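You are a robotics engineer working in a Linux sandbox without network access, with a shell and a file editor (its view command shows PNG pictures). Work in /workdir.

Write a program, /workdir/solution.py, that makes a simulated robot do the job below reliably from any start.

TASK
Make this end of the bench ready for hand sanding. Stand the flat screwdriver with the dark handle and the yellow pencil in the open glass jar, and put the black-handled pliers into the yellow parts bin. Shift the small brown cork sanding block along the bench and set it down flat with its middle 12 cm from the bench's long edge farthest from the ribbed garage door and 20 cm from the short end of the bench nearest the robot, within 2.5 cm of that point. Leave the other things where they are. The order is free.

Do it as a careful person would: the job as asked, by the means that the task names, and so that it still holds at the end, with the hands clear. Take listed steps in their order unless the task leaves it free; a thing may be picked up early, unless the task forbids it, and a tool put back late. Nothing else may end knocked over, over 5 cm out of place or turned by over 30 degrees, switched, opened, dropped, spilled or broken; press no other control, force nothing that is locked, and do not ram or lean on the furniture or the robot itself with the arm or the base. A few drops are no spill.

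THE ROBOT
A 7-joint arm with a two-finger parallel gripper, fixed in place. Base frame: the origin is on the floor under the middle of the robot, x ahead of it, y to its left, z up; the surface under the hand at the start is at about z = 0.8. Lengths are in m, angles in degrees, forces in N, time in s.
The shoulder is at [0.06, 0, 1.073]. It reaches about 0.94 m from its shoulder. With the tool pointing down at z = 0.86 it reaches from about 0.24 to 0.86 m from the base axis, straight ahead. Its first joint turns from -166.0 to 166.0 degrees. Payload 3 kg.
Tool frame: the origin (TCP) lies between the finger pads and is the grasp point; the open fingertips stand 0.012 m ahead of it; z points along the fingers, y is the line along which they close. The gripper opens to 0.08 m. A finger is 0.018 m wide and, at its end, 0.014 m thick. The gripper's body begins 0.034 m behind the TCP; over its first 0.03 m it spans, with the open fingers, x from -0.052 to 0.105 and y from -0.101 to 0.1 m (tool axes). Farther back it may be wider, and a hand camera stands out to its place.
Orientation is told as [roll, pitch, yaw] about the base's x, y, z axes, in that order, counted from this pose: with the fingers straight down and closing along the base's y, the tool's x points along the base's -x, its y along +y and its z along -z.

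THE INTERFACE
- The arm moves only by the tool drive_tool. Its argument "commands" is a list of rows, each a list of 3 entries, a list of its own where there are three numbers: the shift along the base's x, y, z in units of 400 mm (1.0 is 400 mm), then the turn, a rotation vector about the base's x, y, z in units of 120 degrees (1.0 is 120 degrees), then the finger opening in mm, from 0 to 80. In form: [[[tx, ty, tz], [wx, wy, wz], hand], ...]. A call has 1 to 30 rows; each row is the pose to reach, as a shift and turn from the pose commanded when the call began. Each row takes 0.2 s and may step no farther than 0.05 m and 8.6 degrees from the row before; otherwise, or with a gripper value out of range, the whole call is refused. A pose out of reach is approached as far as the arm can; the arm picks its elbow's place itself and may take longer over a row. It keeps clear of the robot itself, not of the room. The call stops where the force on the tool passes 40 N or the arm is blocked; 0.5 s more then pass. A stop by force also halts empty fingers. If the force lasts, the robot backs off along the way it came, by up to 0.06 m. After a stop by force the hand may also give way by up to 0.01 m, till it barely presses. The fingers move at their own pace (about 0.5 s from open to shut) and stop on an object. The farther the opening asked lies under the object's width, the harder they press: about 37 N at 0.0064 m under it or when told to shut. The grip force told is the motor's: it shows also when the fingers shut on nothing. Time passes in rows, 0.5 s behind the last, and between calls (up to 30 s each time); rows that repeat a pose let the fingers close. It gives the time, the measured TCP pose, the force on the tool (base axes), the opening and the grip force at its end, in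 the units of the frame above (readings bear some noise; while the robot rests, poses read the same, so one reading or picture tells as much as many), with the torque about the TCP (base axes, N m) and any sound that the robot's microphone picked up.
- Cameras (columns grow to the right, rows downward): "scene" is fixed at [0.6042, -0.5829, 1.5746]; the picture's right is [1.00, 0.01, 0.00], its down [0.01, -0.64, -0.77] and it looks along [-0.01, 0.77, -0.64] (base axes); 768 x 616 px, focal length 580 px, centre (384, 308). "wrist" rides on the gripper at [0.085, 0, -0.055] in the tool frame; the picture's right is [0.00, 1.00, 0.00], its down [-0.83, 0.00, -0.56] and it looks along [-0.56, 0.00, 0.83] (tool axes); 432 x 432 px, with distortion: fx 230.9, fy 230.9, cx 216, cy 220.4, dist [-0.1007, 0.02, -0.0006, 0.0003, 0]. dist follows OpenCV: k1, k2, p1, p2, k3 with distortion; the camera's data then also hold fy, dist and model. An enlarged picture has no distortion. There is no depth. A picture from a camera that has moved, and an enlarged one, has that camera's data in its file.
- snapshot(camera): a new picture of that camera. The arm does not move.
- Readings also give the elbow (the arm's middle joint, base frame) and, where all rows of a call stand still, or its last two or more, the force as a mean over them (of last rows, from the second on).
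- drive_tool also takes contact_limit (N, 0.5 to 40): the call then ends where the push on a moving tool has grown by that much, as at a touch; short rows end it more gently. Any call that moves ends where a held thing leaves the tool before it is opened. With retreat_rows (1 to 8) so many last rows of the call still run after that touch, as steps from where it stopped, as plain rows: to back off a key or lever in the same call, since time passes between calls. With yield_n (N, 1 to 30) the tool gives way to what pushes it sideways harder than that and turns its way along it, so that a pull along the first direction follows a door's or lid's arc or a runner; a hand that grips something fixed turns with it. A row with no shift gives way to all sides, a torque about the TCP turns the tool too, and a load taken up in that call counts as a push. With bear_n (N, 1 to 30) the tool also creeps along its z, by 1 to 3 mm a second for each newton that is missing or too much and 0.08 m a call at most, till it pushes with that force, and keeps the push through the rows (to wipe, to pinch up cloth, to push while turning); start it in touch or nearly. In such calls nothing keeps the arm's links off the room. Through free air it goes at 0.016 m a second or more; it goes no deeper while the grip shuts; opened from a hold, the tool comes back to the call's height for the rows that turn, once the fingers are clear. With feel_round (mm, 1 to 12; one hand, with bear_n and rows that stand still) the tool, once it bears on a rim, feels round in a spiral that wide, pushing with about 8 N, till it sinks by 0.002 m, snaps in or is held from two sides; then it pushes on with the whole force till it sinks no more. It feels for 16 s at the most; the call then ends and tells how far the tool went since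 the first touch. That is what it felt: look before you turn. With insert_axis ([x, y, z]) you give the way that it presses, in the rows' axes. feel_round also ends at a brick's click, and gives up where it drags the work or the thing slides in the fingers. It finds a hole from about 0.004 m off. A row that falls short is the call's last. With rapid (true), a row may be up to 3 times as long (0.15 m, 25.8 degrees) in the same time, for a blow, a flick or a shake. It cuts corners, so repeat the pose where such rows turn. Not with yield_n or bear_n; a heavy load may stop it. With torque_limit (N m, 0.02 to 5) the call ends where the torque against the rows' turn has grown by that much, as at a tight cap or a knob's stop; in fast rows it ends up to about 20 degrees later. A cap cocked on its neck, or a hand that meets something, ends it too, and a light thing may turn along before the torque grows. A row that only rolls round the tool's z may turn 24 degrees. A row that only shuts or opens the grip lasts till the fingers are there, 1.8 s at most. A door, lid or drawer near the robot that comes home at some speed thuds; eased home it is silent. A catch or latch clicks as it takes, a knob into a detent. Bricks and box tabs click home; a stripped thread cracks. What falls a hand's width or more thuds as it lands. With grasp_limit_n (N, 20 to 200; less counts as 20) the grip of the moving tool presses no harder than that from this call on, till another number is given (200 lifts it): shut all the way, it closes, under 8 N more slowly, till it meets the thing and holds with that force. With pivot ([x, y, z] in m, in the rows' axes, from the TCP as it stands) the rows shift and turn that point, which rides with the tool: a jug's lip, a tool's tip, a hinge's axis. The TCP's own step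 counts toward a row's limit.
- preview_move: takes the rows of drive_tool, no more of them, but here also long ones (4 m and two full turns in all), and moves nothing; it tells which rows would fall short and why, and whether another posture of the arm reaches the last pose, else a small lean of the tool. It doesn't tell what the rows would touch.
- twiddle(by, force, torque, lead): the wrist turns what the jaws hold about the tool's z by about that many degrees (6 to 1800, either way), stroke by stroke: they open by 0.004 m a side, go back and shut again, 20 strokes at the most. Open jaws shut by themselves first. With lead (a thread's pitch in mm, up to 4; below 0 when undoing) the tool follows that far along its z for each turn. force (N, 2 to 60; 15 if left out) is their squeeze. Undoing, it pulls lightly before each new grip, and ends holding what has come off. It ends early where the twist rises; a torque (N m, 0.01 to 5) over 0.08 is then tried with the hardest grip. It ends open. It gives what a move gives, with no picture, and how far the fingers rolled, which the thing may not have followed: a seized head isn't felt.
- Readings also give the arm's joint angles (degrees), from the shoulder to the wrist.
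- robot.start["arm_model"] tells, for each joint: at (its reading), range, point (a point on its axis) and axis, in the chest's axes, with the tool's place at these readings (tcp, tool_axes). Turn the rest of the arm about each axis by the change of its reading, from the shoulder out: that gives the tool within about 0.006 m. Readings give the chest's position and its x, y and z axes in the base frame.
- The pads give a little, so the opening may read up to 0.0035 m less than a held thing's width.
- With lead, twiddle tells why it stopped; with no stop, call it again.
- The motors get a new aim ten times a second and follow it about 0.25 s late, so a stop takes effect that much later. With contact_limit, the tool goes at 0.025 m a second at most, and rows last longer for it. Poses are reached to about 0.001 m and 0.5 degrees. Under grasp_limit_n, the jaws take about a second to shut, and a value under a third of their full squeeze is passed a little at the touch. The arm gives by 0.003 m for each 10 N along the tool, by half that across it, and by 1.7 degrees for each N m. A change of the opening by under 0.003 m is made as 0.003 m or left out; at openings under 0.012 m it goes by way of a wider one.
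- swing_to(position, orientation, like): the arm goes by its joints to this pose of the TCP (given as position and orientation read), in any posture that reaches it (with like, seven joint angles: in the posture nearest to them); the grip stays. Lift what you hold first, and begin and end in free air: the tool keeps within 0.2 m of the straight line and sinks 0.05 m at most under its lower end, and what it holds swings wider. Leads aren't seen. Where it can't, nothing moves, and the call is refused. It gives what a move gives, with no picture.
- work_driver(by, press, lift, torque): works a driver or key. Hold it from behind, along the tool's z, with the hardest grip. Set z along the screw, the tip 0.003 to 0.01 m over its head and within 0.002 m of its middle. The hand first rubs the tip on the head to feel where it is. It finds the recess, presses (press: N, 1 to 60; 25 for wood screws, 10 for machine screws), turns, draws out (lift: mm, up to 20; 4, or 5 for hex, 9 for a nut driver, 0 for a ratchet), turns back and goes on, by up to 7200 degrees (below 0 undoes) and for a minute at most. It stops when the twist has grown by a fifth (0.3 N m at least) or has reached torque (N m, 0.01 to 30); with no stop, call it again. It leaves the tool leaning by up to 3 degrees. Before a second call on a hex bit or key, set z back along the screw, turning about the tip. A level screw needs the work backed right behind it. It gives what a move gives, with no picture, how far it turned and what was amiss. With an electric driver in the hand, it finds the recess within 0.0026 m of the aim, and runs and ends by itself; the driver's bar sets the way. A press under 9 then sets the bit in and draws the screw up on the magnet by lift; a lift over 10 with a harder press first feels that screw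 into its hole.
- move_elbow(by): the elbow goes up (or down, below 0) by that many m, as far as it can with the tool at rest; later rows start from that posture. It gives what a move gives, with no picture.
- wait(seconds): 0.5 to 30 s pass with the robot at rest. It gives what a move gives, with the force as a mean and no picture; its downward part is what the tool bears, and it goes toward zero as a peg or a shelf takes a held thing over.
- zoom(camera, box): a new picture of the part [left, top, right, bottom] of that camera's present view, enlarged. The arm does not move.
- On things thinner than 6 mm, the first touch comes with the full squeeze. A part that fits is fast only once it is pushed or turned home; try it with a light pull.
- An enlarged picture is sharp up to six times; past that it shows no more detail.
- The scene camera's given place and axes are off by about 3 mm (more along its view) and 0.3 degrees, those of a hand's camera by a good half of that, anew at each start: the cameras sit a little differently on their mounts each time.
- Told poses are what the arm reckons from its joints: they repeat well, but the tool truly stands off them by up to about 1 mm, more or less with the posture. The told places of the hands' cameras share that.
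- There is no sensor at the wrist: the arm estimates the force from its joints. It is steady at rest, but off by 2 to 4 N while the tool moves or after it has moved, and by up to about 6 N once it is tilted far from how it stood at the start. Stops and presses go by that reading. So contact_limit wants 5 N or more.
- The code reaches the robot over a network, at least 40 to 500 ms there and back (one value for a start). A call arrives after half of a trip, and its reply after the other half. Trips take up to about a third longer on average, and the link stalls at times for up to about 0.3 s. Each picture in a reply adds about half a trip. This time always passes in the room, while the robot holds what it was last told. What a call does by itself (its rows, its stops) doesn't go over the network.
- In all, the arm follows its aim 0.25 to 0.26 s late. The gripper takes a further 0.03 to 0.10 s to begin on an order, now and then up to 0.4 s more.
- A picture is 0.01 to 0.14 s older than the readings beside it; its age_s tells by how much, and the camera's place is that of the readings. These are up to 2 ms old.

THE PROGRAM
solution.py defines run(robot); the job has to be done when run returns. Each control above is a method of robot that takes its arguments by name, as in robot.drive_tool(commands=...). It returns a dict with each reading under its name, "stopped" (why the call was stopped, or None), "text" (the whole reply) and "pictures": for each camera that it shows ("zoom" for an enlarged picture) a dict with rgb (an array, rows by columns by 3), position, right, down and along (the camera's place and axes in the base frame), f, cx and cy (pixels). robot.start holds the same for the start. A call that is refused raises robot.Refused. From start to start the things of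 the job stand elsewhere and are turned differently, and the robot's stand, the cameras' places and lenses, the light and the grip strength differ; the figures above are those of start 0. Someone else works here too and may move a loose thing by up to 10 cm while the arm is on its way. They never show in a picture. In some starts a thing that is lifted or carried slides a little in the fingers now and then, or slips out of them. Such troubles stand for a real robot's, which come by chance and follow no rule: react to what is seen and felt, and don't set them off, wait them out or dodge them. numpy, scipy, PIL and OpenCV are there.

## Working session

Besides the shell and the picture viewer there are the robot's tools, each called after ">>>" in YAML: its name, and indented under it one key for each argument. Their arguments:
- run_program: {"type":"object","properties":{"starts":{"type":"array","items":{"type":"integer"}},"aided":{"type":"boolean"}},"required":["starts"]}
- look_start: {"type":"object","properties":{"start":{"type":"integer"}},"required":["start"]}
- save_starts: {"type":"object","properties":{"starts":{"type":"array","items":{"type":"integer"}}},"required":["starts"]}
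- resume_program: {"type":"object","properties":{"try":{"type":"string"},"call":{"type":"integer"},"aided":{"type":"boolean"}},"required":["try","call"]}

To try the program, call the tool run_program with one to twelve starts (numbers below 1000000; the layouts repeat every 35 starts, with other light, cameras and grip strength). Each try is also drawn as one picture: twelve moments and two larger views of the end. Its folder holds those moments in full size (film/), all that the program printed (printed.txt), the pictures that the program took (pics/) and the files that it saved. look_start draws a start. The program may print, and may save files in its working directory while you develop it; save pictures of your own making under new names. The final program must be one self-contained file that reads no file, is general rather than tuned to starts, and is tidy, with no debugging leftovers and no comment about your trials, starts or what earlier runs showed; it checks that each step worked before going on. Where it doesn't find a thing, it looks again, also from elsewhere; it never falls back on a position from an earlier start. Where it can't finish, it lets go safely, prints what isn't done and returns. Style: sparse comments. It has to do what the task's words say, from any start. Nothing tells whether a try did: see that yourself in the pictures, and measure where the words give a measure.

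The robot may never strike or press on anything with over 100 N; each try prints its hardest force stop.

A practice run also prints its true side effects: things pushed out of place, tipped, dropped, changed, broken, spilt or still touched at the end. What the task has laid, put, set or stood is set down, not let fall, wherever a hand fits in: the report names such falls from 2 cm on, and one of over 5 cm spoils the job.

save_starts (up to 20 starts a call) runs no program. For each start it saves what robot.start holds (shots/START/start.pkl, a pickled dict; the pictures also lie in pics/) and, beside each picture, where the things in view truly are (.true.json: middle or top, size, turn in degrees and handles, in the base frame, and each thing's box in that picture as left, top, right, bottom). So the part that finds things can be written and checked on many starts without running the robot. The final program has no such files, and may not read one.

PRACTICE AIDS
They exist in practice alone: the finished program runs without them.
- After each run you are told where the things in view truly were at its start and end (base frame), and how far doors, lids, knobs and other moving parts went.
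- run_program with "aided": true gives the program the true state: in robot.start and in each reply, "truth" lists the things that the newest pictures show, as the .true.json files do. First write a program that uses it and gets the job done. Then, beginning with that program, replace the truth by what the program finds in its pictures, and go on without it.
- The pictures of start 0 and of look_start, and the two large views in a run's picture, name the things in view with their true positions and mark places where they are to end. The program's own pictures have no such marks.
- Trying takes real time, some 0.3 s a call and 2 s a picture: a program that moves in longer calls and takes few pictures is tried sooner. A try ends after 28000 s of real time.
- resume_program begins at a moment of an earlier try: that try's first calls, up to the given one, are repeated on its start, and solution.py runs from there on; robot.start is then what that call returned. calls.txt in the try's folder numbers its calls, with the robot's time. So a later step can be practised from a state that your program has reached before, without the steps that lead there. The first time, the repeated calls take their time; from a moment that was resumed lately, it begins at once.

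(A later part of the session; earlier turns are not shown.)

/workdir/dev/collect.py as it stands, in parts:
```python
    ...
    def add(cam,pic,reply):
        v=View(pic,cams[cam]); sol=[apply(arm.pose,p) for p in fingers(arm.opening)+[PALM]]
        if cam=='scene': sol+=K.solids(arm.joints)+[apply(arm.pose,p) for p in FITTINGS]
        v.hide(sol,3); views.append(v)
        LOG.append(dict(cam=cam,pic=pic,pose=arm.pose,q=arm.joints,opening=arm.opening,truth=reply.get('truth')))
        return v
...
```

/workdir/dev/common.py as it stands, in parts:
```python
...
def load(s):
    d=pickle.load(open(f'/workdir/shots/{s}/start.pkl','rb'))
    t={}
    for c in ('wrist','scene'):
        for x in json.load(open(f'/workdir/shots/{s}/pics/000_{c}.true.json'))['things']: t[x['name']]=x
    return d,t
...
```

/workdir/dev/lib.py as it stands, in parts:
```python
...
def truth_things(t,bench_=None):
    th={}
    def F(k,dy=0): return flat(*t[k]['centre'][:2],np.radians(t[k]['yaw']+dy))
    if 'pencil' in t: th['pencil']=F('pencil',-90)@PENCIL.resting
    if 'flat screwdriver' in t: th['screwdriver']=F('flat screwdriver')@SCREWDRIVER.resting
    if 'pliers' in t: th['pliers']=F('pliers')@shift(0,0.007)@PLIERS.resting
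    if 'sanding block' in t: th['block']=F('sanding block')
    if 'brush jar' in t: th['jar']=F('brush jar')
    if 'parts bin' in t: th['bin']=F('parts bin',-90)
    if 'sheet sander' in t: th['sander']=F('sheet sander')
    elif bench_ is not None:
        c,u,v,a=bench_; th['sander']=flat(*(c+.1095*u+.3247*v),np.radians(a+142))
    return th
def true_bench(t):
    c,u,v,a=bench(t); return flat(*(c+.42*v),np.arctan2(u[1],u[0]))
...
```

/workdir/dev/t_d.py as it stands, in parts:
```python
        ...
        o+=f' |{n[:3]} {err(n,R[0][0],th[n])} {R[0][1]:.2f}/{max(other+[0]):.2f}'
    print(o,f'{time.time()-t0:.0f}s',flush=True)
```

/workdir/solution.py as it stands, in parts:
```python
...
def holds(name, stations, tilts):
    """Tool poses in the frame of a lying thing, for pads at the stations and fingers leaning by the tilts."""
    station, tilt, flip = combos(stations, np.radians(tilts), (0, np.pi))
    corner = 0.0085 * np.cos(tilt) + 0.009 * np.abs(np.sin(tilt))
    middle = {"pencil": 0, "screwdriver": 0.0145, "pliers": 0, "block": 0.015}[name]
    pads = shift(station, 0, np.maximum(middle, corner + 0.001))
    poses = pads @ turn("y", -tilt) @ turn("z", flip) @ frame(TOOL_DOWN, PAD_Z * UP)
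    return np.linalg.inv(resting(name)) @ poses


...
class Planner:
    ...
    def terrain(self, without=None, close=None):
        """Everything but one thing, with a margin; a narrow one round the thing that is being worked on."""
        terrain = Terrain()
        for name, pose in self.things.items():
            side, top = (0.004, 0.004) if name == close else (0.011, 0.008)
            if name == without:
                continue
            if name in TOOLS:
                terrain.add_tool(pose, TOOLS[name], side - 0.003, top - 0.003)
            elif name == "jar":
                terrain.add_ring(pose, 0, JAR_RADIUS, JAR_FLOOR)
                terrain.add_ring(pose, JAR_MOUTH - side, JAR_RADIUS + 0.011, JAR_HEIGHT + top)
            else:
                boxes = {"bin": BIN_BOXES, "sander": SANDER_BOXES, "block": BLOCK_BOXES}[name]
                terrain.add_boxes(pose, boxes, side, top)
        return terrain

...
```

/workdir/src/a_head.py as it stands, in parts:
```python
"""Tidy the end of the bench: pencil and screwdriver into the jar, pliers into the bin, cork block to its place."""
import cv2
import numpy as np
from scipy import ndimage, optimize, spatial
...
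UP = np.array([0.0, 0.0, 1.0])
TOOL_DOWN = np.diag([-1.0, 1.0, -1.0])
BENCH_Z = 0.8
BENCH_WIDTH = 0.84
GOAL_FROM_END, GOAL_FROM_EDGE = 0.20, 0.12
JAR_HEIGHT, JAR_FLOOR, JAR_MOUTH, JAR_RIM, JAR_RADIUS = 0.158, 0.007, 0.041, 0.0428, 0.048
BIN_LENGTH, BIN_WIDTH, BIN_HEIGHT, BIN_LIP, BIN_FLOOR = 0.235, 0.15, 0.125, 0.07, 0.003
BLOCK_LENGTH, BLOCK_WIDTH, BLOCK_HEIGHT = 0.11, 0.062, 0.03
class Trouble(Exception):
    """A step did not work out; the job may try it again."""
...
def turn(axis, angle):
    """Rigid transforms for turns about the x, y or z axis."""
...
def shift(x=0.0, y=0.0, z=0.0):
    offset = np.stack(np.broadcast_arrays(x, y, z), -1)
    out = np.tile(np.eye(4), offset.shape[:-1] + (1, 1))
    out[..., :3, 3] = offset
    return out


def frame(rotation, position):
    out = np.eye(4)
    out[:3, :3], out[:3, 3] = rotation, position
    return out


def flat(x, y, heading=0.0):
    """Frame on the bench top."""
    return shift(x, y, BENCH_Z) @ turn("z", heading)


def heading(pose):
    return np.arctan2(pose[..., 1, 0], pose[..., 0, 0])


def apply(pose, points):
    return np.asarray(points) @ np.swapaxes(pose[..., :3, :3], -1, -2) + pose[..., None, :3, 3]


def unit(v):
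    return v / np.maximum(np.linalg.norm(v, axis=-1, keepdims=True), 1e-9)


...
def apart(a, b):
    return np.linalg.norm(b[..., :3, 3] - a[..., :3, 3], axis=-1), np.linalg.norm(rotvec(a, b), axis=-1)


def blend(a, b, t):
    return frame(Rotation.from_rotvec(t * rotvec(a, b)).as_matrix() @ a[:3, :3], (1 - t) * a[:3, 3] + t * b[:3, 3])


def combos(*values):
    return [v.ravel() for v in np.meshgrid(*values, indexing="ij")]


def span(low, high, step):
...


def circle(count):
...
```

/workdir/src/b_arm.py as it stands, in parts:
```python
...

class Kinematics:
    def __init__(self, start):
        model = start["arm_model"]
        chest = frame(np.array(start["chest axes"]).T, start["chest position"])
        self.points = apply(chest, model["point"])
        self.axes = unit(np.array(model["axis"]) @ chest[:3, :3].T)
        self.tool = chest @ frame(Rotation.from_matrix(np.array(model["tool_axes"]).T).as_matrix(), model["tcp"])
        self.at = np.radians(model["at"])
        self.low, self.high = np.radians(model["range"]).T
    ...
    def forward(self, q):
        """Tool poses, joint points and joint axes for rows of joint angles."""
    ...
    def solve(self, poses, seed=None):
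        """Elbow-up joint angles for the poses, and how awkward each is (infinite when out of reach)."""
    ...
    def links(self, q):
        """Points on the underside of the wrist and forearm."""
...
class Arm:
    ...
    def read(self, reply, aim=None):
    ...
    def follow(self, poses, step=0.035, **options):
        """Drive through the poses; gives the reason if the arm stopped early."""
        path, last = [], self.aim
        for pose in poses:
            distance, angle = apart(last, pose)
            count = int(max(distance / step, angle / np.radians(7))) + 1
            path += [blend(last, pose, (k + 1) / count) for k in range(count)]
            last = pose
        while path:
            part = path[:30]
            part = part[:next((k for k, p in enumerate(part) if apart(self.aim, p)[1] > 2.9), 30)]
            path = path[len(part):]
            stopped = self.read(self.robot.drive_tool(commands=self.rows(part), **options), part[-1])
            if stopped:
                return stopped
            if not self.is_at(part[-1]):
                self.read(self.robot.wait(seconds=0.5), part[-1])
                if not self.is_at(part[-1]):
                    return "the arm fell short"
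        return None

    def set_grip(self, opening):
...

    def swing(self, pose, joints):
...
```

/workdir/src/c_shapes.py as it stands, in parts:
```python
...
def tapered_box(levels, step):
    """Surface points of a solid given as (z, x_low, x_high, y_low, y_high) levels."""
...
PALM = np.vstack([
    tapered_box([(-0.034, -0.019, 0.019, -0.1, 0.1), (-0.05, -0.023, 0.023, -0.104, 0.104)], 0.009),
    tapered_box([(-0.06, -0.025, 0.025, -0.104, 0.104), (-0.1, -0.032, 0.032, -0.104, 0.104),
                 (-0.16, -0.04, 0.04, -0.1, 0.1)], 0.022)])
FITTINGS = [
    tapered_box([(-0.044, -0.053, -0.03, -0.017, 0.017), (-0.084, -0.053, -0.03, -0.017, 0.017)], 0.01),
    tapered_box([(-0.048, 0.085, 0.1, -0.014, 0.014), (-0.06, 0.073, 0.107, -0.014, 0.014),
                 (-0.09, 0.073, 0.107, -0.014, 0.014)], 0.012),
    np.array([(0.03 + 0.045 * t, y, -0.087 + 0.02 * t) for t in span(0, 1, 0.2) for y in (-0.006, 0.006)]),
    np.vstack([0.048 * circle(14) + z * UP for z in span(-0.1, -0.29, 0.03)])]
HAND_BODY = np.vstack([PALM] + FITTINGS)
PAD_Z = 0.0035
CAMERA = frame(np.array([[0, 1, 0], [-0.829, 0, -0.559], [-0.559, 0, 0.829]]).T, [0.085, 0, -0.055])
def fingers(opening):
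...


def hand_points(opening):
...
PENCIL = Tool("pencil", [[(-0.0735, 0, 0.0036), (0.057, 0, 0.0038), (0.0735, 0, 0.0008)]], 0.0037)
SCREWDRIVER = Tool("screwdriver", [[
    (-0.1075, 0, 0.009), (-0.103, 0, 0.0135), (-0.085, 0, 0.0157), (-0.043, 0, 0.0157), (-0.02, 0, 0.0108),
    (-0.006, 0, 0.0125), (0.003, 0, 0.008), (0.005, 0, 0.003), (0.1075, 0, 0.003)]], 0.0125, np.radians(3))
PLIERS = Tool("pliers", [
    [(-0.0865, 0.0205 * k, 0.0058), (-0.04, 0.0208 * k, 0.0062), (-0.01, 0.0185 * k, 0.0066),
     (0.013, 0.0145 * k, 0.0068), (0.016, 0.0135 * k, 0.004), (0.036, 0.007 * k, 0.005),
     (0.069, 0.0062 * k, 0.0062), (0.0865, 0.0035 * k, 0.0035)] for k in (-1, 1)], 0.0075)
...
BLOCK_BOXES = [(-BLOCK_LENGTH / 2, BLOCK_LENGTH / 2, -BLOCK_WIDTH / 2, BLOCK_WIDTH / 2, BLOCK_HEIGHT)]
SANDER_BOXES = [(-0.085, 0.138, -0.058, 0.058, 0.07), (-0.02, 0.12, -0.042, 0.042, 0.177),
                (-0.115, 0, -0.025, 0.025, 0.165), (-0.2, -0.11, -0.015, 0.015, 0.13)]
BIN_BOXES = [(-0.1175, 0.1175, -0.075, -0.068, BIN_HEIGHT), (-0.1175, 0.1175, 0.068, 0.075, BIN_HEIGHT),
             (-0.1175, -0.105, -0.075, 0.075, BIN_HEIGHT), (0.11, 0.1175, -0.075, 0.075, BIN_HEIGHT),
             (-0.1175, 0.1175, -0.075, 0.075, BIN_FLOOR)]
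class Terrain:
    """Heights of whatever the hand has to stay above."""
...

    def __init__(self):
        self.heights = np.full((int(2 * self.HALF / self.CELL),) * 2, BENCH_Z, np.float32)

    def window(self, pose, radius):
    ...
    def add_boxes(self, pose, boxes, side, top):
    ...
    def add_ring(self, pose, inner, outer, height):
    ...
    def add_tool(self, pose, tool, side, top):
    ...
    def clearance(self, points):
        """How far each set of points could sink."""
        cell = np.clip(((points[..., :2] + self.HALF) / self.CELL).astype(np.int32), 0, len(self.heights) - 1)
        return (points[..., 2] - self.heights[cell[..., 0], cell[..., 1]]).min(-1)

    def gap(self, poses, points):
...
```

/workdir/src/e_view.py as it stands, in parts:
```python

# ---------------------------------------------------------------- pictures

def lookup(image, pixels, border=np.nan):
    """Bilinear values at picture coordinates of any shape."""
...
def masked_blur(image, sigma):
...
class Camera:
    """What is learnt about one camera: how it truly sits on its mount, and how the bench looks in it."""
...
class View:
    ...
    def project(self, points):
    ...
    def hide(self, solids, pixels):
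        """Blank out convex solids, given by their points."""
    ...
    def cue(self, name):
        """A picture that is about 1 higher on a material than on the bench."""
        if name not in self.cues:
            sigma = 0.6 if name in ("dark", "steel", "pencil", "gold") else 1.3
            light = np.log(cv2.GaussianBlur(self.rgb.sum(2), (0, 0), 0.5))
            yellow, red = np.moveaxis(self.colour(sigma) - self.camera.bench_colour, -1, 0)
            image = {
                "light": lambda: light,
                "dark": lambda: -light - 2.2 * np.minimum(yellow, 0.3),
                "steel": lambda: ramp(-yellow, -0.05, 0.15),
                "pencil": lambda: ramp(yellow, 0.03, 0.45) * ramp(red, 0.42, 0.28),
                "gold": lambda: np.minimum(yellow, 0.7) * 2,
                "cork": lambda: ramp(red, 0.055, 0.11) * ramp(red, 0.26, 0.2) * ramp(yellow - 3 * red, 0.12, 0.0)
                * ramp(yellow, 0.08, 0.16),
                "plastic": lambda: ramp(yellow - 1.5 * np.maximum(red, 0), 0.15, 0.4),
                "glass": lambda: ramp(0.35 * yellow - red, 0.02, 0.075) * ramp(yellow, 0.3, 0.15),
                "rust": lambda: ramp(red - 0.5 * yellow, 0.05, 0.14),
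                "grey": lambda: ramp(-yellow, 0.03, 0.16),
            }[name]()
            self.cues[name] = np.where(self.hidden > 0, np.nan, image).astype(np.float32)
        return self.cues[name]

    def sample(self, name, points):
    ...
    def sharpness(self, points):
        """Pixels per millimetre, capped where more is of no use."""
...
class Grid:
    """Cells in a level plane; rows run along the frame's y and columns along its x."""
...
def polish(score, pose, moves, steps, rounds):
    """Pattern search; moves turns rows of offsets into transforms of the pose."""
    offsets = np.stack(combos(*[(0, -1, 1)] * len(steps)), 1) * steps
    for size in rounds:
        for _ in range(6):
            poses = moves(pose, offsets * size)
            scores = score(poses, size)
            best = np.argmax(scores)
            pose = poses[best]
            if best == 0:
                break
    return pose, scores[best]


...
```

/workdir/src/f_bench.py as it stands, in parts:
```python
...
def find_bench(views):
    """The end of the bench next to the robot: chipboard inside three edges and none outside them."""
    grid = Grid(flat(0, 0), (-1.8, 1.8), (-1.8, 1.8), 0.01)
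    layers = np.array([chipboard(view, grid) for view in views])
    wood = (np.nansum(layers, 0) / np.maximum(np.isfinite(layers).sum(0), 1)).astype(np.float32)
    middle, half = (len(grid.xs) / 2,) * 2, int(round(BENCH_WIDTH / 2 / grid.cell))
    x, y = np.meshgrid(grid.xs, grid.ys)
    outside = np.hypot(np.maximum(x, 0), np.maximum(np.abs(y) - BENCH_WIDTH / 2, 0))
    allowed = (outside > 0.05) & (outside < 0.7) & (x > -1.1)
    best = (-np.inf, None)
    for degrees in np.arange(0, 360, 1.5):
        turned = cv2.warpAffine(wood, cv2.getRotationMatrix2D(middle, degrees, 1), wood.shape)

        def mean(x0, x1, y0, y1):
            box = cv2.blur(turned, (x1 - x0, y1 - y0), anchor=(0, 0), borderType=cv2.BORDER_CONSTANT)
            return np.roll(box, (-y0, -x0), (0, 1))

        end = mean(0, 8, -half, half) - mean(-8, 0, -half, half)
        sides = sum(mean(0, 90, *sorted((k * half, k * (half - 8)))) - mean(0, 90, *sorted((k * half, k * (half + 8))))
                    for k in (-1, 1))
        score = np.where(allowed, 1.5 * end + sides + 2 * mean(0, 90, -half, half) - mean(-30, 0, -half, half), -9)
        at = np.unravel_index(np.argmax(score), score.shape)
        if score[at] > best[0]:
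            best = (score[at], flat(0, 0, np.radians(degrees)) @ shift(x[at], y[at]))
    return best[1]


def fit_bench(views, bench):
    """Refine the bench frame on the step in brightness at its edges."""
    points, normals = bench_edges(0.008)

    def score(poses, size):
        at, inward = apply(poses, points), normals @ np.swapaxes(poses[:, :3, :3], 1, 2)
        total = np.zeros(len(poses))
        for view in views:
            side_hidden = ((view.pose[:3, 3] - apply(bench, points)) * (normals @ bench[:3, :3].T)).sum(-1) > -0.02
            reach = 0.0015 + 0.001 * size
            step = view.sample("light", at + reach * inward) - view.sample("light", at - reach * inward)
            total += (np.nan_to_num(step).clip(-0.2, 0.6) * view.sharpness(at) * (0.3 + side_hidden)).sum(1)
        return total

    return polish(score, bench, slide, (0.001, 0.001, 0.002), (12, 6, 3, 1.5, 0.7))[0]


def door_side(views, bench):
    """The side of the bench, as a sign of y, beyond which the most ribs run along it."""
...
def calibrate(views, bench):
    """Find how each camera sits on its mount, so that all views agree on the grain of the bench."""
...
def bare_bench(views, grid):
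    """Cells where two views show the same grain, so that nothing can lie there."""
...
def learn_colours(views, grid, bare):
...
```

View /workdir/dev/a.png

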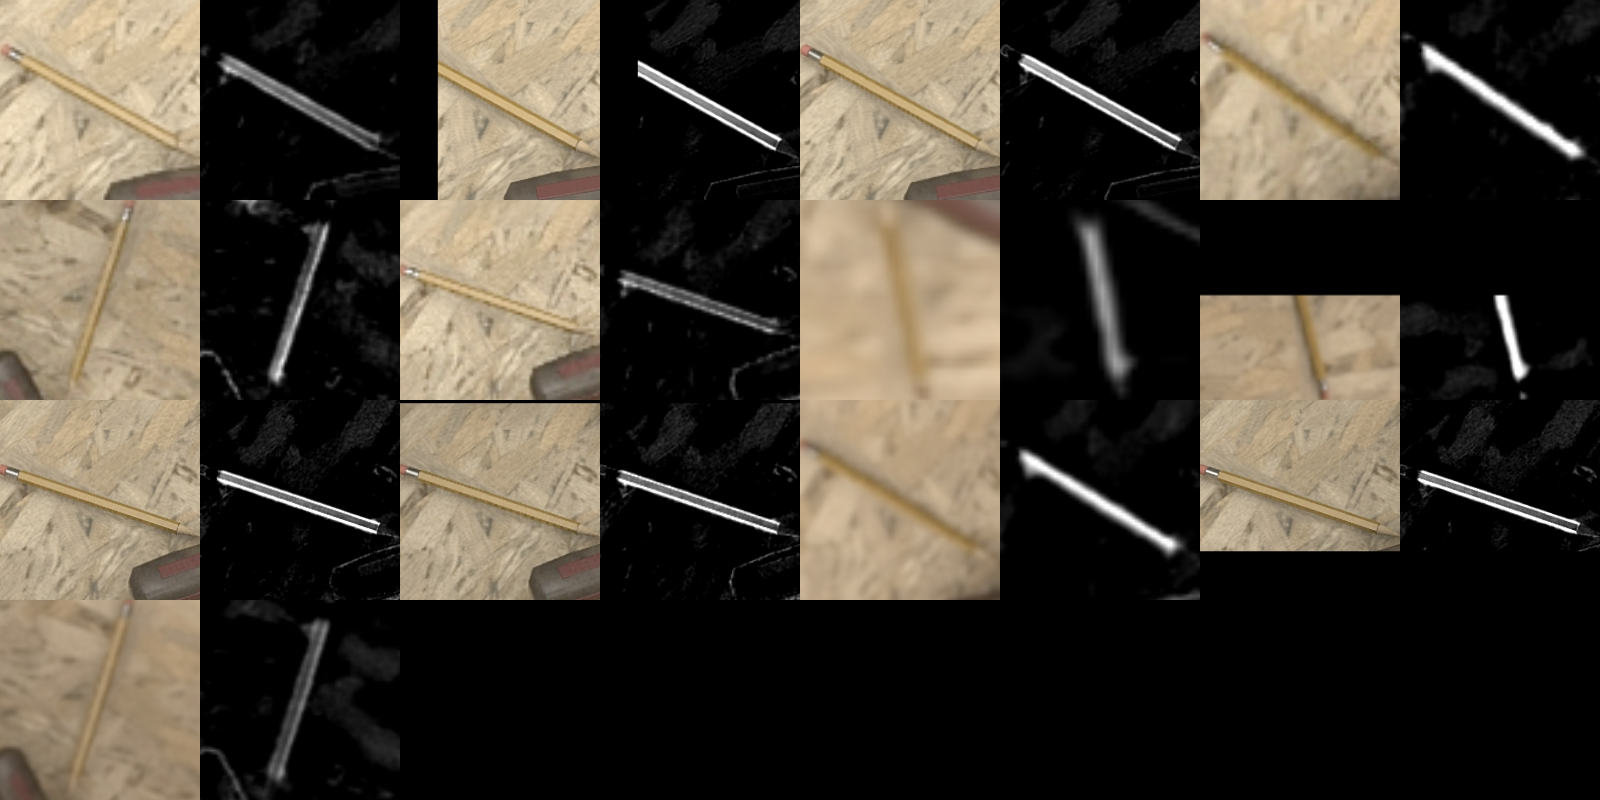

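```bash
cd /workdir && sed -i 's/ramp(yellow, 0.03, 0.45) \* ramp(red, 0.42, 0.28)/ramp(yellow, 0.04, 0.32) * ramp(red, 0.42, 0.28)/' src/e_view.py && cat > src/g_things.py <<'EOF'


# ---------------------------------------------------------------- finding things

class Tubes:
    """A part made of balls (x, y, z, radius) that are strung along axes."""

    def __init__(self, cue, balls, axes=(1.0, 0, 0), ends=(), weight=1.0):
        self.cue, self.weight, self.ends = cue, weight, ends
        self.points, self.radii = balls[:, :3], balls[:, 3:]
        self.axes = np.broadcast_to(axes, self.points.shape)
        self.halo = max(0.005, 0.5 * self.radii.mean())

    def edges(self, poses, eye, reach):
        """Points just inside and just outside the outline seen from the eye, by pose and side."""
        centres = apply(poses, self.points)[:, None]
        axes = (self.axes @ np.swapaxes(poses[:, :3, :3], 1, 2))[:, None]
        across = unit(np.cross(axes, centres - eye)) * np.array([1, -1])[:, None, None]
        inside = [centres + np.maximum(self.radii - reach, 0) * across]
        outside = [centres + (self.radii + reach) * across]
        for end in self.ends:
            way = (reach + 0.002) * np.array([np.sign(end), 0, 0])
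            tips = np.tile(self.points[np.abs(self.points[:, 0] - end) < 0.0021], (2, 2, 1))
            inside.append(apply(poses[:, None], tips - way))
            outside.append(apply(poses[:, None], tips + way))
        return np.concatenate(inside, 2), np.concatenate(outside, 2)

    def distance(self, x, y):
        return np.min([np.hypot(x - p[0], y - p[1]) - r for p, r in zip(self.points, self.radii)], axis=0)


class Hull:
    """A convex part, given by its corners."""

    def __init__(self, cue, points, weight=1.0):
        self.cue, self.points, self.weight, self.halo = cue, points, weight, 0.014

    def edges(self, poses, eye, reach):
        eye = apply(np.linalg.inv(poses[0]), eye[None])[0]
        rays = self.points - eye
        ahead = unit(rays.mean(0))
        right = unit(np.cross(ahead, [0.3, 0.9, 0.1]))
        seen = rays @ np.array([right, np.cross(ahead, right)]).T / np.maximum(rays @ ahead, 1e-3)[:, None]
        outline = self.points[cv2.convexHull(seen.astype(np.float32), returnPoints=False)[:, 0]]
        inside, outside = [], []
        for a, b in zip(outline, np.roll(outline, 1, 0)):
            count = int(np.linalg.norm(b - a) / 0.005) + 1
            line = a + (np.arange(count)[:, None] + 0.5) / count * (b - a)
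            across = unit(np.cross(b - a, a - eye))
            across *= reach * np.sign(across @ (a - self.points.mean(0)))
            inside.append(line - across)
            outside.append(line + across)
        return apply(poses, np.vstack(inside))[:, None], apply(poses, np.vstack(outside))[:, None]

    def distance(self, x, y):
        planes = spatial.ConvexHull(self.points[:, :2]).equations
        return np.max([a * x + b * y + c for a, b, c in planes], axis=0)


def corners(*levels):
    return np.array([(x, y, z) for z, x0, x1, y0, y1 in levels for x in (x0, x1) for y in (y0, y1)])


def section(tool, low, high):
    return np.insert(tool.balls[(tool.balls[:, 0] >= low) & (tool.balls[:, 0] <= high)], 2, 0, axis=1)


PARTS = {
    "bin": [Hull("plastic", corners((0, -0.111, 0.111, -0.068, 0.068), (BIN_HEIGHT, -0.116, 0.116, -0.075, 0.075)))],
    "sander": [Hull("rust", corners((0.02, -0.058, 0.118, -0.055, 0.055), (0.046, -0.05, 0.116, -0.055, 0.055))),
               Hull("grey", corners((0.133, -0.014, 0.114, -0.03, 0.03), (0.164, -0.013, 0.11, -0.031, 0.031))),
               Hull("grey", corners((0.134, -0.105, -0.03, -0.015, 0.015), (0.161, -0.079, -0.02, -0.015, 0.015)), 0.5)],
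    "jar": [Tubes("gold", np.c_[0.0435 * circle(48) + 0.1417 * UP, np.full(48, 0.0015)], np.cross(UP, circle(48))),
            Hull("glass", np.vstack([0.047 * circle(24) + z * UP for z in (0.004, 0.13)]))],
    "block": [Hull("cork", corners(*[(z, -0.0545, 0.0545, -0.0315, 0.0315) for z in (0, 0.027)]))],
    "screwdriver": [Tubes("dark", section(SCREWDRIVER, -1, 0), ends=(-0.1075,)),
                    Tubes("dark", section(SCREWDRIVER, 0.01, 0.1))],
    "pliers": [Tubes("dark", section(PLIERS, -1, 0.012), ends=(-0.0865,)),
               Hull("steel", corners((0, 0.032, 0.072, -0.0125, 0.0125), (0.004, 0.032, 0.086, -0.006, 0.006)), 0.5)],
    "pencil": [Tubes("pencil", section(PENCIL, -0.059, 0.058), ends=(-0.0575, 0.057))],
}
HIDING = {"bin": [PARTS["bin"][0].points], "sander": [corners((0, *b[:4]), (b[4], *b[:4])) for b in SANDER_BOXES[:3]]}
SYMMETRIC = ("pencil", "block", "bin")
CONVINCING = {"bin": 0.35, "sander": 0.25, "jar": 0.17, "block": 0.3, "screwdriver": 0.29, "pliers": 0.29, "pencil": 0.4}


class Finder:
    """Looks for one thing in some views, in which the tall things that may hide it are blanked out."""

    def __init__(self, name, views, others):
        self.name, self.views, self.parts = name, views, PARTS[name]
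        self.weights = np.array([part.weight for part in self.parts])
        solids = [apply(pose, solid) for other, pose in others.items() if other != name
                  for solid in HIDING.get(other, ())]
        self.layers = []
        for view in views:
            covered = np.max([view.outline(solid) for solid in solids] + [view.hidden], axis=0) > 0
            self.layers.append({part.cue: np.where(covered, np.float32(np.nan), view.cue(part.cue))
                                for part in self.parts})

    def contrasts(self, poses, reach):
        """By part and pose: how well the outline shows, and how much of it is in sight."""
        totals, amounts = np.zeros((2, len(self.parts), len(poses)))
        for view, layer in zip(self.views, self.layers):
            sharp = view.sharpness(poses[0, :3, 3])
            for k, part in enumerate(self.parts):
                inside, outside = (lookup(layer[part.cue], view.project(points))
                                   for points in part.edges(poses, view.pose[:3, 3], reach + 0.0006 / sharp))
                steps = np.clip(inside - outside, -0.5, 1)
                step = 0.7 * steps.min(1) + 0.3 * steps.max(1)
                totals[k] += sharp * np.nansum(step, 1) / step.shape[1]
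                amounts[k] += sharp * np.isfinite(step).mean(1)
        return totals / (amounts + 0.15), amounts

    def score(self, poses, size):
        return self.weights @ self.contrasts(poses, 0.0008 * size)[0] / self.weights.sum()

    def likeness(self, pose):
        means = self.contrasts(pose[None], 0.002)[0][:, 0]
        return np.average(means, weights=self.weights) / 2 + means.min() / 2

    def in_sight(self, pose):
        return self.contrasts(pose[None], 0.002)[1].min()

    def fit(self, pose):
        """The best pose on the bench near a guess, and its likeness."""
        rounds = (20, 10, 5, 2, 1) if self.name in HIDING else (4, 2, 1, 0.5)
        pose = polish(self.score, pose, slide, (0.001, 0.001, 0.01 * (self.name != "jar")), rounds)
        if self.name == "pencil":
            pose = max((pose, pose @ turn("z", np.pi)), key=self.eraser)
        return pose, self.likeness(pose)

    def eraser(self, pose):
        rubber, ferrule = (apply(pose, shift(span(*xs, 0.001))[:, :3, 3]) for xs in ((-0.073, -0.067), (-0.066, -0.059)))
        return sum(np.nansum(view.sample("rust", rubber)) + np.nansum(view.sample("steel", ferrule))
                   for view in self.views)

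    def top_view(self, part, grid):
        height = (resting(self.name)[2, 3] + part.points[:, 2].mean()) * UP
        values = np.array([lookup(masked_blur(layer[part.cue], 1), view.project(grid.points + height))
                           for view, layer in zip(self.views, self.layers)])
        if part.cue == "dark":
            values -= np.array([masked_blur(value, 0.03 / grid.cell) for value in values])
        weights = np.isfinite(values) * np.array([view.sharpness(grid.points) for view in self.views])
        mean = (np.nan_to_num(values) * weights).sum(0) / (weights.sum(0) + 0.05)
        return (mean ** 4 if self.name == "bin" else mean).astype(np.float32)

    def candidates(self, grid, count):
        """The poses on a grid at which the top view is most like the thing."""
        half = int(0.14 / grid.cell)
        x, y = np.meshgrid(*[np.arange(-half, half + 1) * grid.cell] * 2)
        matches = []
        for part in self.parts:
            distance = part.distance(x, y)
            inside, halo = distance < 0.0005, (distance > 0.002) & (distance < 0.002 + part.halo)
            matches.append((self.top_view(part, grid), (inside / inside.sum() - halo / halo.sum()).astype(np.float32)))
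        angles = np.arange(0, 1 if self.name == "jar" else 180 if self.name in SYMMETRIC else 360, 4.0)
        scores = np.zeros((len(angles),) + grid.points.shape[:2], np.float32)
        for score, angle in zip(scores, angles):
            spin = cv2.getRotationMatrix2D((half, half), -angle, 1)
            each = [cv2.filter2D(image, -1, cv2.warpAffine(kernel, spin, kernel.shape), borderType=cv2.BORDER_CONSTANT)
                    for image, kernel in matches]
            score += np.mean(each, 0) + np.min(each, 0)
        for _ in range(count):
            k, r, c = np.unravel_index(np.argmax(scores), scores.shape)
            yield grid.pose @ shift(grid.xs[c], grid.ys[r]) @ turn("z", np.radians(angles[k])) @ resting(self.name)
            near, alike = int(0.03 / grid.cell), np.abs((angles - angles[k] + 180) % 360 - 180) < 40
            scores[alike, max(r - near, 0):r + near, max(c - near, 0):c + near] = -9

    def search(self, pose, xs, ys, count=4):
        grid = Grid(pose, xs, ys, 0.002 if self.name in TOOLS or self.name == "jar" else 0.004)
        return max((self.fit(guess) for guess in self.candidates(grid, count)), key=lambda found: found[1])

    def in_hand(self, tool, hold):
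        """The hold that the pictures show: the thing may have slid or turned between the pads."""
        pads = tool @ shift(z=PAD_Z)

        def moves(pose, offsets):
            along = shift(*(offsets[:, :1] * pose[:3, 0] + offsets[:, 1:2] * pose[:3, 2]).T)
            return pads @ turn("y", offsets[:, 2]) @ np.linalg.inv(pads) @ along @ pose

        known = tool @ np.linalg.inv(hold)
        guesses = moves(known, np.stack(combos(span(-0.03, 0.03, 0.01), [0], np.radians(span(-60, 60, 2.5))), 1))
        guesses = np.vstack([known[None], guesses])
        fits = [polish(self.score, guess, moves, (0.001, 0.0005, 0.008), (3, 1.5, 0.7))
                for guess in (known, guesses[np.argmax(self.score(guesses, 4))])]
        scores = [self.score(pose[None], 2)[0] for pose in [known] + fits] - np.array([0, 0.05, 0.1])
        best = ([known] + fits)[np.argmax(scores)]
        return np.linalg.inv(best) @ tool if scores.max() > 0.2 else hold

    def in_jar(self, jar):
        """How well the views show the tool leaning in the jar."""
        bearing, lean, foot, side = combos(np.radians(np.arange(0, 360, 8)), np.radians([10, 17, 23, 30]),
                                           (-0.04, -0.025), (-0.02, 0, 0.02))
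        poses = (jar @ turn("z", bearing) @ shift(foot, side, JAR_FLOOR) @ turn("y", np.pi / 2 + lean)
                 @ shift(-TOOLS[self.name].reach))

        def moves(pose, offsets):
            return (pose @ shift(0, offsets[:, 0], offsets[:, 1]) @ turn("y", offsets[:, 2]) @ turn("z", offsets[:, 3]))

        fits = [polish(self.score, pose, moves, (0.001, 0.001, 0.015, 0.015), (4, 2, 1))
                for pose in poses[np.argsort(self.score(poses, 5))[-3:]]]
        return max(((pose, self.likeness(pose)) for pose in fits), key=lambda found: found[1])


def dark_share(view, bin_pose):
    """The share of the bin's floor that something dark covers."""
    floor = Grid(bin_pose @ shift(z=0.01), (-0.1, 0.1), (-0.06, 0.06), 0.002)
    plastic = view.sample("plastic", floor.points)
    return (plastic < 0.3).sum() / max(np.isfinite(plastic).sum(), 0.3 * plastic.size)
EOF
python - <<'EOF'
s=open('/workdir/src/e_view.py').read()
s=s.replace('''            scores = score(poses, size)
            best = np.argmax(scores)
''','''            best = np.argmax(score(poses, size))
''').replace("    return pose, scores[best]\n","    return pose\n")
s=s.replace("combos(*[(0, -1, 1)] * len(steps))","combos(*[(0, -1, 1) if step else (0,) for step in steps])")
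open('/workdir/src/e_view.py','w').write(s)
s=open('/workdir/src/f_bench.py').read()
s=s.replace("(12, 6, 3, 1.5, 0.7))[0]","(12, 6, 3, 1.5, 0.7))")
s=s.replace("    return best\n\n\ndef learn","    return best > 0.65\n\n\ndef learn")
open('/workdir/src/f_bench.py','w').write(s)
s=open('/workdir/src/c_shapes.py').read()
s=s.replace('''    def __init__(self):
        self.heights = np.full((int(2 * self.HALF / self.CELL),) * 2, BENCH_Z, np.float32)
''','''    def __init__(self, level=0.0):
        self.heights = np.full((int(2 * self.HALF / self.CELL),) * 2, BENCH_Z + level, np.float32)

    def cells(self, points):
        index = np.clip(((points[..., :2] + self.HALF) / self.CELL).astype(np.int32), 0, len(self.heights) - 1)
        return index[..., 0], index[..., 1]
''').replace('''        cell = np.clip(((points[..., :2] + self.HALF) / self.CELL).astype(np.int32), 0, len(self.heights) - 1)
        return (points[..., 2] - self.heights[cell[..., 0], cell[..., 1]]).min(-1)
''','''        return (points[..., 2] - self.heights[self.cells(points)]).min(-1)
''')
open('/workdir/src/c_shapes.py','w').write(s)
EOF
cat > src/d_plan.py <<'EOF'


# ---------------------------------------------------------------- planning

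TOOLS = {tool.name: tool for tool in (PENCIL, SCREWDRIVER, PLIERS)}
CONTAINERS = {"pencil": "jar", "screwdriver": "jar", "pliers": "bin"}
HELD_WIDTHS = {"pencil": (0.003, 0.011), "screwdriver": (0.018, 0.036), "pliers": (0.036, 0.062), "block": (0.054, 0.068)}
OPEN_TO_TAKE = {"pencil": 0.026, "screwdriver": 0.052, "pliers": 0.076, "block": 0.08}
OPEN_TO_LEAVE = {"pencil": 0.014, "screwdriver": 0.046, "pliers": 0.066, "block": 0.08}
OVERTRAVEL = {"jar": 0.004, "bin": 0.008}
TRAVEL_HEIGHT = 0.18


def body_points(name, grow=0.0):
    if name in TOOLS:
        return TOOLS[name].points(grow)
    x, y = BLOCK_LENGTH / 2 + grow, BLOCK_WIDTH / 2 + grow
    return tapered_box([(0, -x, x, -y, y), (BLOCK_HEIGHT, -x, x, -y, y)], 0.01)


def resting(name):
    return TOOLS[name].resting if name in TOOLS else np.eye(4)


def loaded_hand(name, hold):
    return np.vstack([hand_points(OPEN_TO_LEAVE[name]), apply(np.linalg.inv(hold), body_points(name))])


def holds(name, stations, tilts):
    """Tool poses in the frame of a lying thing, for pads at the stations and fingers leaning by the tilts."""
    station, tilt, flip = combos(stations, np.radians(tilts), (0, np.pi))
    corner = 0.0085 * np.cos(tilt) + 0.009 * np.abs(np.sin(tilt))
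    middle = {"pencil": 0, "screwdriver": 0.0145, "pliers": 0, "block": 0.015}[name]
    pads = shift(station, 0, np.maximum(middle, corner + 0.001))
    poses = pads @ turn("y", -tilt) @ turn("z", flip) @ frame(TOOL_DOWN, PAD_Z * UP)
    return np.linalg.inv(resting(name)) @ poses


# Holds by one end reach down into a container; holds near the middle carry a thing from place to place.
END_HOLDS = {
    "pencil": np.vstack([holds("pencil", [-0.059], [0, 20, 32, 45]), holds("pencil", [0.048], [-32, -45])]),
    "screwdriver": holds("screwdriver", [-0.075], [-15, 0, 15, 30, 42]),
    "pliers": holds("pliers", [-0.068], [-15, 0, 15, 30, 42]),
}
LEVEL_HOLDS = {
    "pencil": holds("pencil", [0, -0.03, 0.03, -0.055, 0.05], [0, -20, 20, -40, 40]),
    "screwdriver": holds("screwdriver", [-0.05, -0.08], [0, -20, 20, -40, 40]),
    "pliers": holds("pliers", [-0.035, -0.07], [0, -20, 20, -40, 40]),
    "block": holds("block", [0, -0.022, 0.022, -0.042, 0.042], [0, -15, 15, -30, 30, -43, 43]),
}


def lower_end(hold):
    return 1.0 if hold[0, 3] < 0 else -1.0


def into_jar(jar, name, hold):
    """Poses of a tool standing on the jar's floor, and how far its middle would sink from each."""
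    bearing, lean, foot = combos(np.radians(np.arange(0, 360, 12)), np.radians([-21, -16, -8, 0, 6, 12, 17, 21]),
                                 span(-0.024, 0.024, 0.006))
    end = lower_end(hold)
    poses = (jar @ turn("z", bearing) @ shift(foot, 0, JAR_FLOOR + 0.001) @ turn("y", np.pi / 2 - lean)
             @ turn("z", (end < 0) * np.pi) @ shift(-end * TOOLS[name].reach))
    return poses, 0.075 * (np.cos(lean) - np.cos(0.55)) + 0.05 * np.abs(foot)


def into_bin(bin_pose, name, hold):
    """Poses of the pliers with the nose on the bin's floor, and how far their middle would sink from each."""
    bearing, slope, x, y, roll = combos(np.radians(np.arange(0, 360, 15)),
                                        np.radians([24, 27, 30, 33, 37, 42, 48, 56, 66]),
                                        span(-0.08, 0.08, 0.02), (-0.035, 0, 0.035), np.radians([-18, 0, 18]))
    poses = (bin_pose @ shift(x, y, BIN_FLOOR + 0.0035) @ turn("z", bearing) @ turn("y", slope) @ turn("x", roll)
             @ shift(-TOOLS[name].reach))
    middle = apply(np.linalg.inv(bin_pose), poses[:, :3, 3])
    return poses, middle[:, 2] + 0.05 * np.linalg.norm(middle[:, :2], axis=1) + 0.01 * np.abs(roll)


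class Planner:
    """Chooses holds and tool poses. Costs are in centimetres of fall, or what is judged as bad as that."""

    def __init__(self, kinematics):
        self.kinematics = kinematics
        self.bench = None
        self.things = {}
        self.standing = {}
        self.clutter = Terrain()
        self.failures = []

    def terrain(self, without=None, close=None):
        """Everything but one thing, with a margin; a narrow one round the thing that is being worked on."""
        terrain = Terrain()
        for name, pose in self.things.items():
            side, top = (0.004, 0.004) if name == close else (0.011, 0.008)
            if name == without:
                continue
            if name in TOOLS:
                terrain.add_tool(pose, TOOLS[name], side - 0.003, top - 0.003)
            elif name == "jar":
                terrain.add_ring(pose, 0, JAR_RADIUS, JAR_FLOOR)
                terrain.add_ring(pose, JAR_MOUTH - side, JAR_RADIUS + 0.011, JAR_HEIGHT + top)
            else:
                boxes = {"bin": BIN_BOXES, "sander": SANDER_BOXES, "block": BLOCK_BOXES}[name]
                terrain.add_boxes(pose, boxes, side, top)
        if "screwdriver" in self.standing:
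            terrain.add_tool(self.things["jar"] @ self.standing["screwdriver"], SCREWDRIVER, 0.015, 0.01)
        return terrain

    def canopy(self):
        """The level above which the hand may travel."""
        canopy = Terrain(TRAVEL_HEIGHT)
        if "sander" in self.things:
            canopy.add_boxes(self.things["sander"], SANDER_BOXES, 0.04, 0.02)
        if "screwdriver" in self.standing:
            canopy.add_ring(self.things["jar"], 0, 0.13, 2 * SCREWDRIVER.reach + 0.025)
        return canopy

    def mark_clutter(self, grid, bare):
        """Treat whatever is neither bare bench nor a known thing as a low obstacle."""
        known = self.terrain()
        near = ndimage.binary_dilation(known.heights[known.cells(grid.points)] > BENCH_Z + 0.001, iterations=12)
        blobs = ndimage.binary_dilation(ndimage.binary_opening(~bare & ~near, iterations=4), iterations=12) & ~near
        self.clutter = Terrain()
        self.clutter.heights[self.clutter.cells(grid.points[blobs])] = BENCH_Z + 0.035
        self.clutter.heights = ndimage.maximum_filter(self.clutter.heights, 3)

    def on_bench(self, points, margin):
        local = apply(np.linalg.inv(self.bench), points)
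        return (local[..., 0] > margin) & (np.abs(local[..., 1]) < BENCH_WIDTH / 2 - margin)

    def posture(self, terrain, poses, points):
        """Cost of the arm's posture at the poses, and at travel height above them."""
        q, cost = self.kinematics.solve(poses)
        cost[terrain.clearance(self.kinematics.links(q)) < 0.012] = np.inf
        from_column = np.linalg.norm(apply(poses, HAND_BODY[::5])[..., :2] - self.kinematics.shoulder[:2], axis=-1)
        cost += np.where(from_column.min(1) < 0.14, np.inf, 20 * np.maximum(0, 0.2 - from_column.min(1)))
        good = np.isfinite(cost)
        if good.any():
            raised = shift(z=np.maximum(0, -self.canopy().gap(poses[good], points))) @ poses[good]
            cost[good] = np.maximum(cost[good], self.kinematics.solve(raised, q[good])[1])
        for failure in self.failures:
            distance, angle = apart(failure, poses)
            cost += 2.5 * ((distance < 0.03) & (angle < 0.25))
        return cost

    def reaching(self, name, poses, terrain):
        """Cost of bringing the open hand down to each of the poses."""
        cost = np.full(len(poses), np.inf)
        points = hand_points(OPEN_TO_TAKE[name])
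        free = terrain.gap(poses, points) > 0
        if free.any():
            cost[free] = self.posture(terrain, poses[free], points) + 1.5 * (self.clutter.gap(poses[free], HAND_BODY) < 0)
        return cost

    def taking(self, name, options):
        return self.reaching(name, self.things[name] @ options, self.terrain(close=name))

    def putting(self, name, hold):
        """Letting go in the container: cost, tool pose, and the gap that is left under the thing."""
        container = CONTAINERS[name]
        terrain = self.terrain(name, container)
        poses, settle = (into_jar if container == "jar" else into_bin)(self.things[container], name, hold)
        wrists = apply(poses @ hold, -0.21 * UP[None])[:, 0]
        keep = (np.linalg.norm(wrists - self.kinematics.shoulder, axis=1) < 0.82) & ((poses @ hold)[:, 2, 2] < -0.1)
        keep[keep] = terrain.gap(shift(z=0.012) @ poses[keep], body_points(name, 0.003)) > 0
        poses, cost = poses[keep], 100 * settle[keep]
        if name == "screwdriver" and "pencil" in self.standing:
            pencil = apply(self.things["jar"] @ self.standing["pencil"], body_points("pencil")[::8])
            handle = apply(poses, [(-0.02, 0, 0)])
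            cost += 60 * np.maximum(0, 0.035 - np.linalg.norm((handle - pencil[pencil[:, 2].argmax()])[:, 0, :2], axis=1))
        tools = poses @ hold
        gap = np.maximum(0, OVERTRAVEL[container] - terrain.gap(tools, hand_points(OPEN_TO_LEAVE[name])))
        cost += np.where(gap > 0.045, np.inf, (150 if container == "jar" else 600) * gap)
        tools = shift(z=gap) @ tools
        best = (np.inf, None, None)
        order = np.argsort(cost)
        for batch in np.split(order, np.arange(300, 3000, 300))[:-1]:
            if not len(batch) or cost[batch[0]] > best[0] - 0.2 or np.isinf(cost[batch[0]]):
                break
            total = cost[batch] + self.posture(terrain, tools[batch], loaded_hand(name, hold))
            k = batch[np.argmin(total)]
            best = min(best, (total.min(), tools[k], gap[k]), key=lambda plan: plan[0])
        return best

    def free_places(self, name, around):
        """Poses on bare bench, round the given points, at which the thing could lie."""
        x, y, angle = combos(span(-0.1, 0.1, 0.04), span(-0.1, 0.1, 0.04), np.radians(np.arange(0, 360, 20)))
        poses = np.vstack([flat(point[0] + x, point[1] + y, angle) for point in around]) @ resting(name)
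        outline = body_points(name, 0.012)[::3] * [1, 1, 0] + 0.002 * UP
        return poses[self.on_bench(apply(poses, outline), 0.025).all(1) & (self.clutter.gap(poses, outline) > 0)
                     & (self.terrain(name).gap(shift(z=0.0015 - resting(name)[2, 3]) @ poses, outline) > 0)]

    def laying(self, name, options, places, place_cost, take_cost=None):
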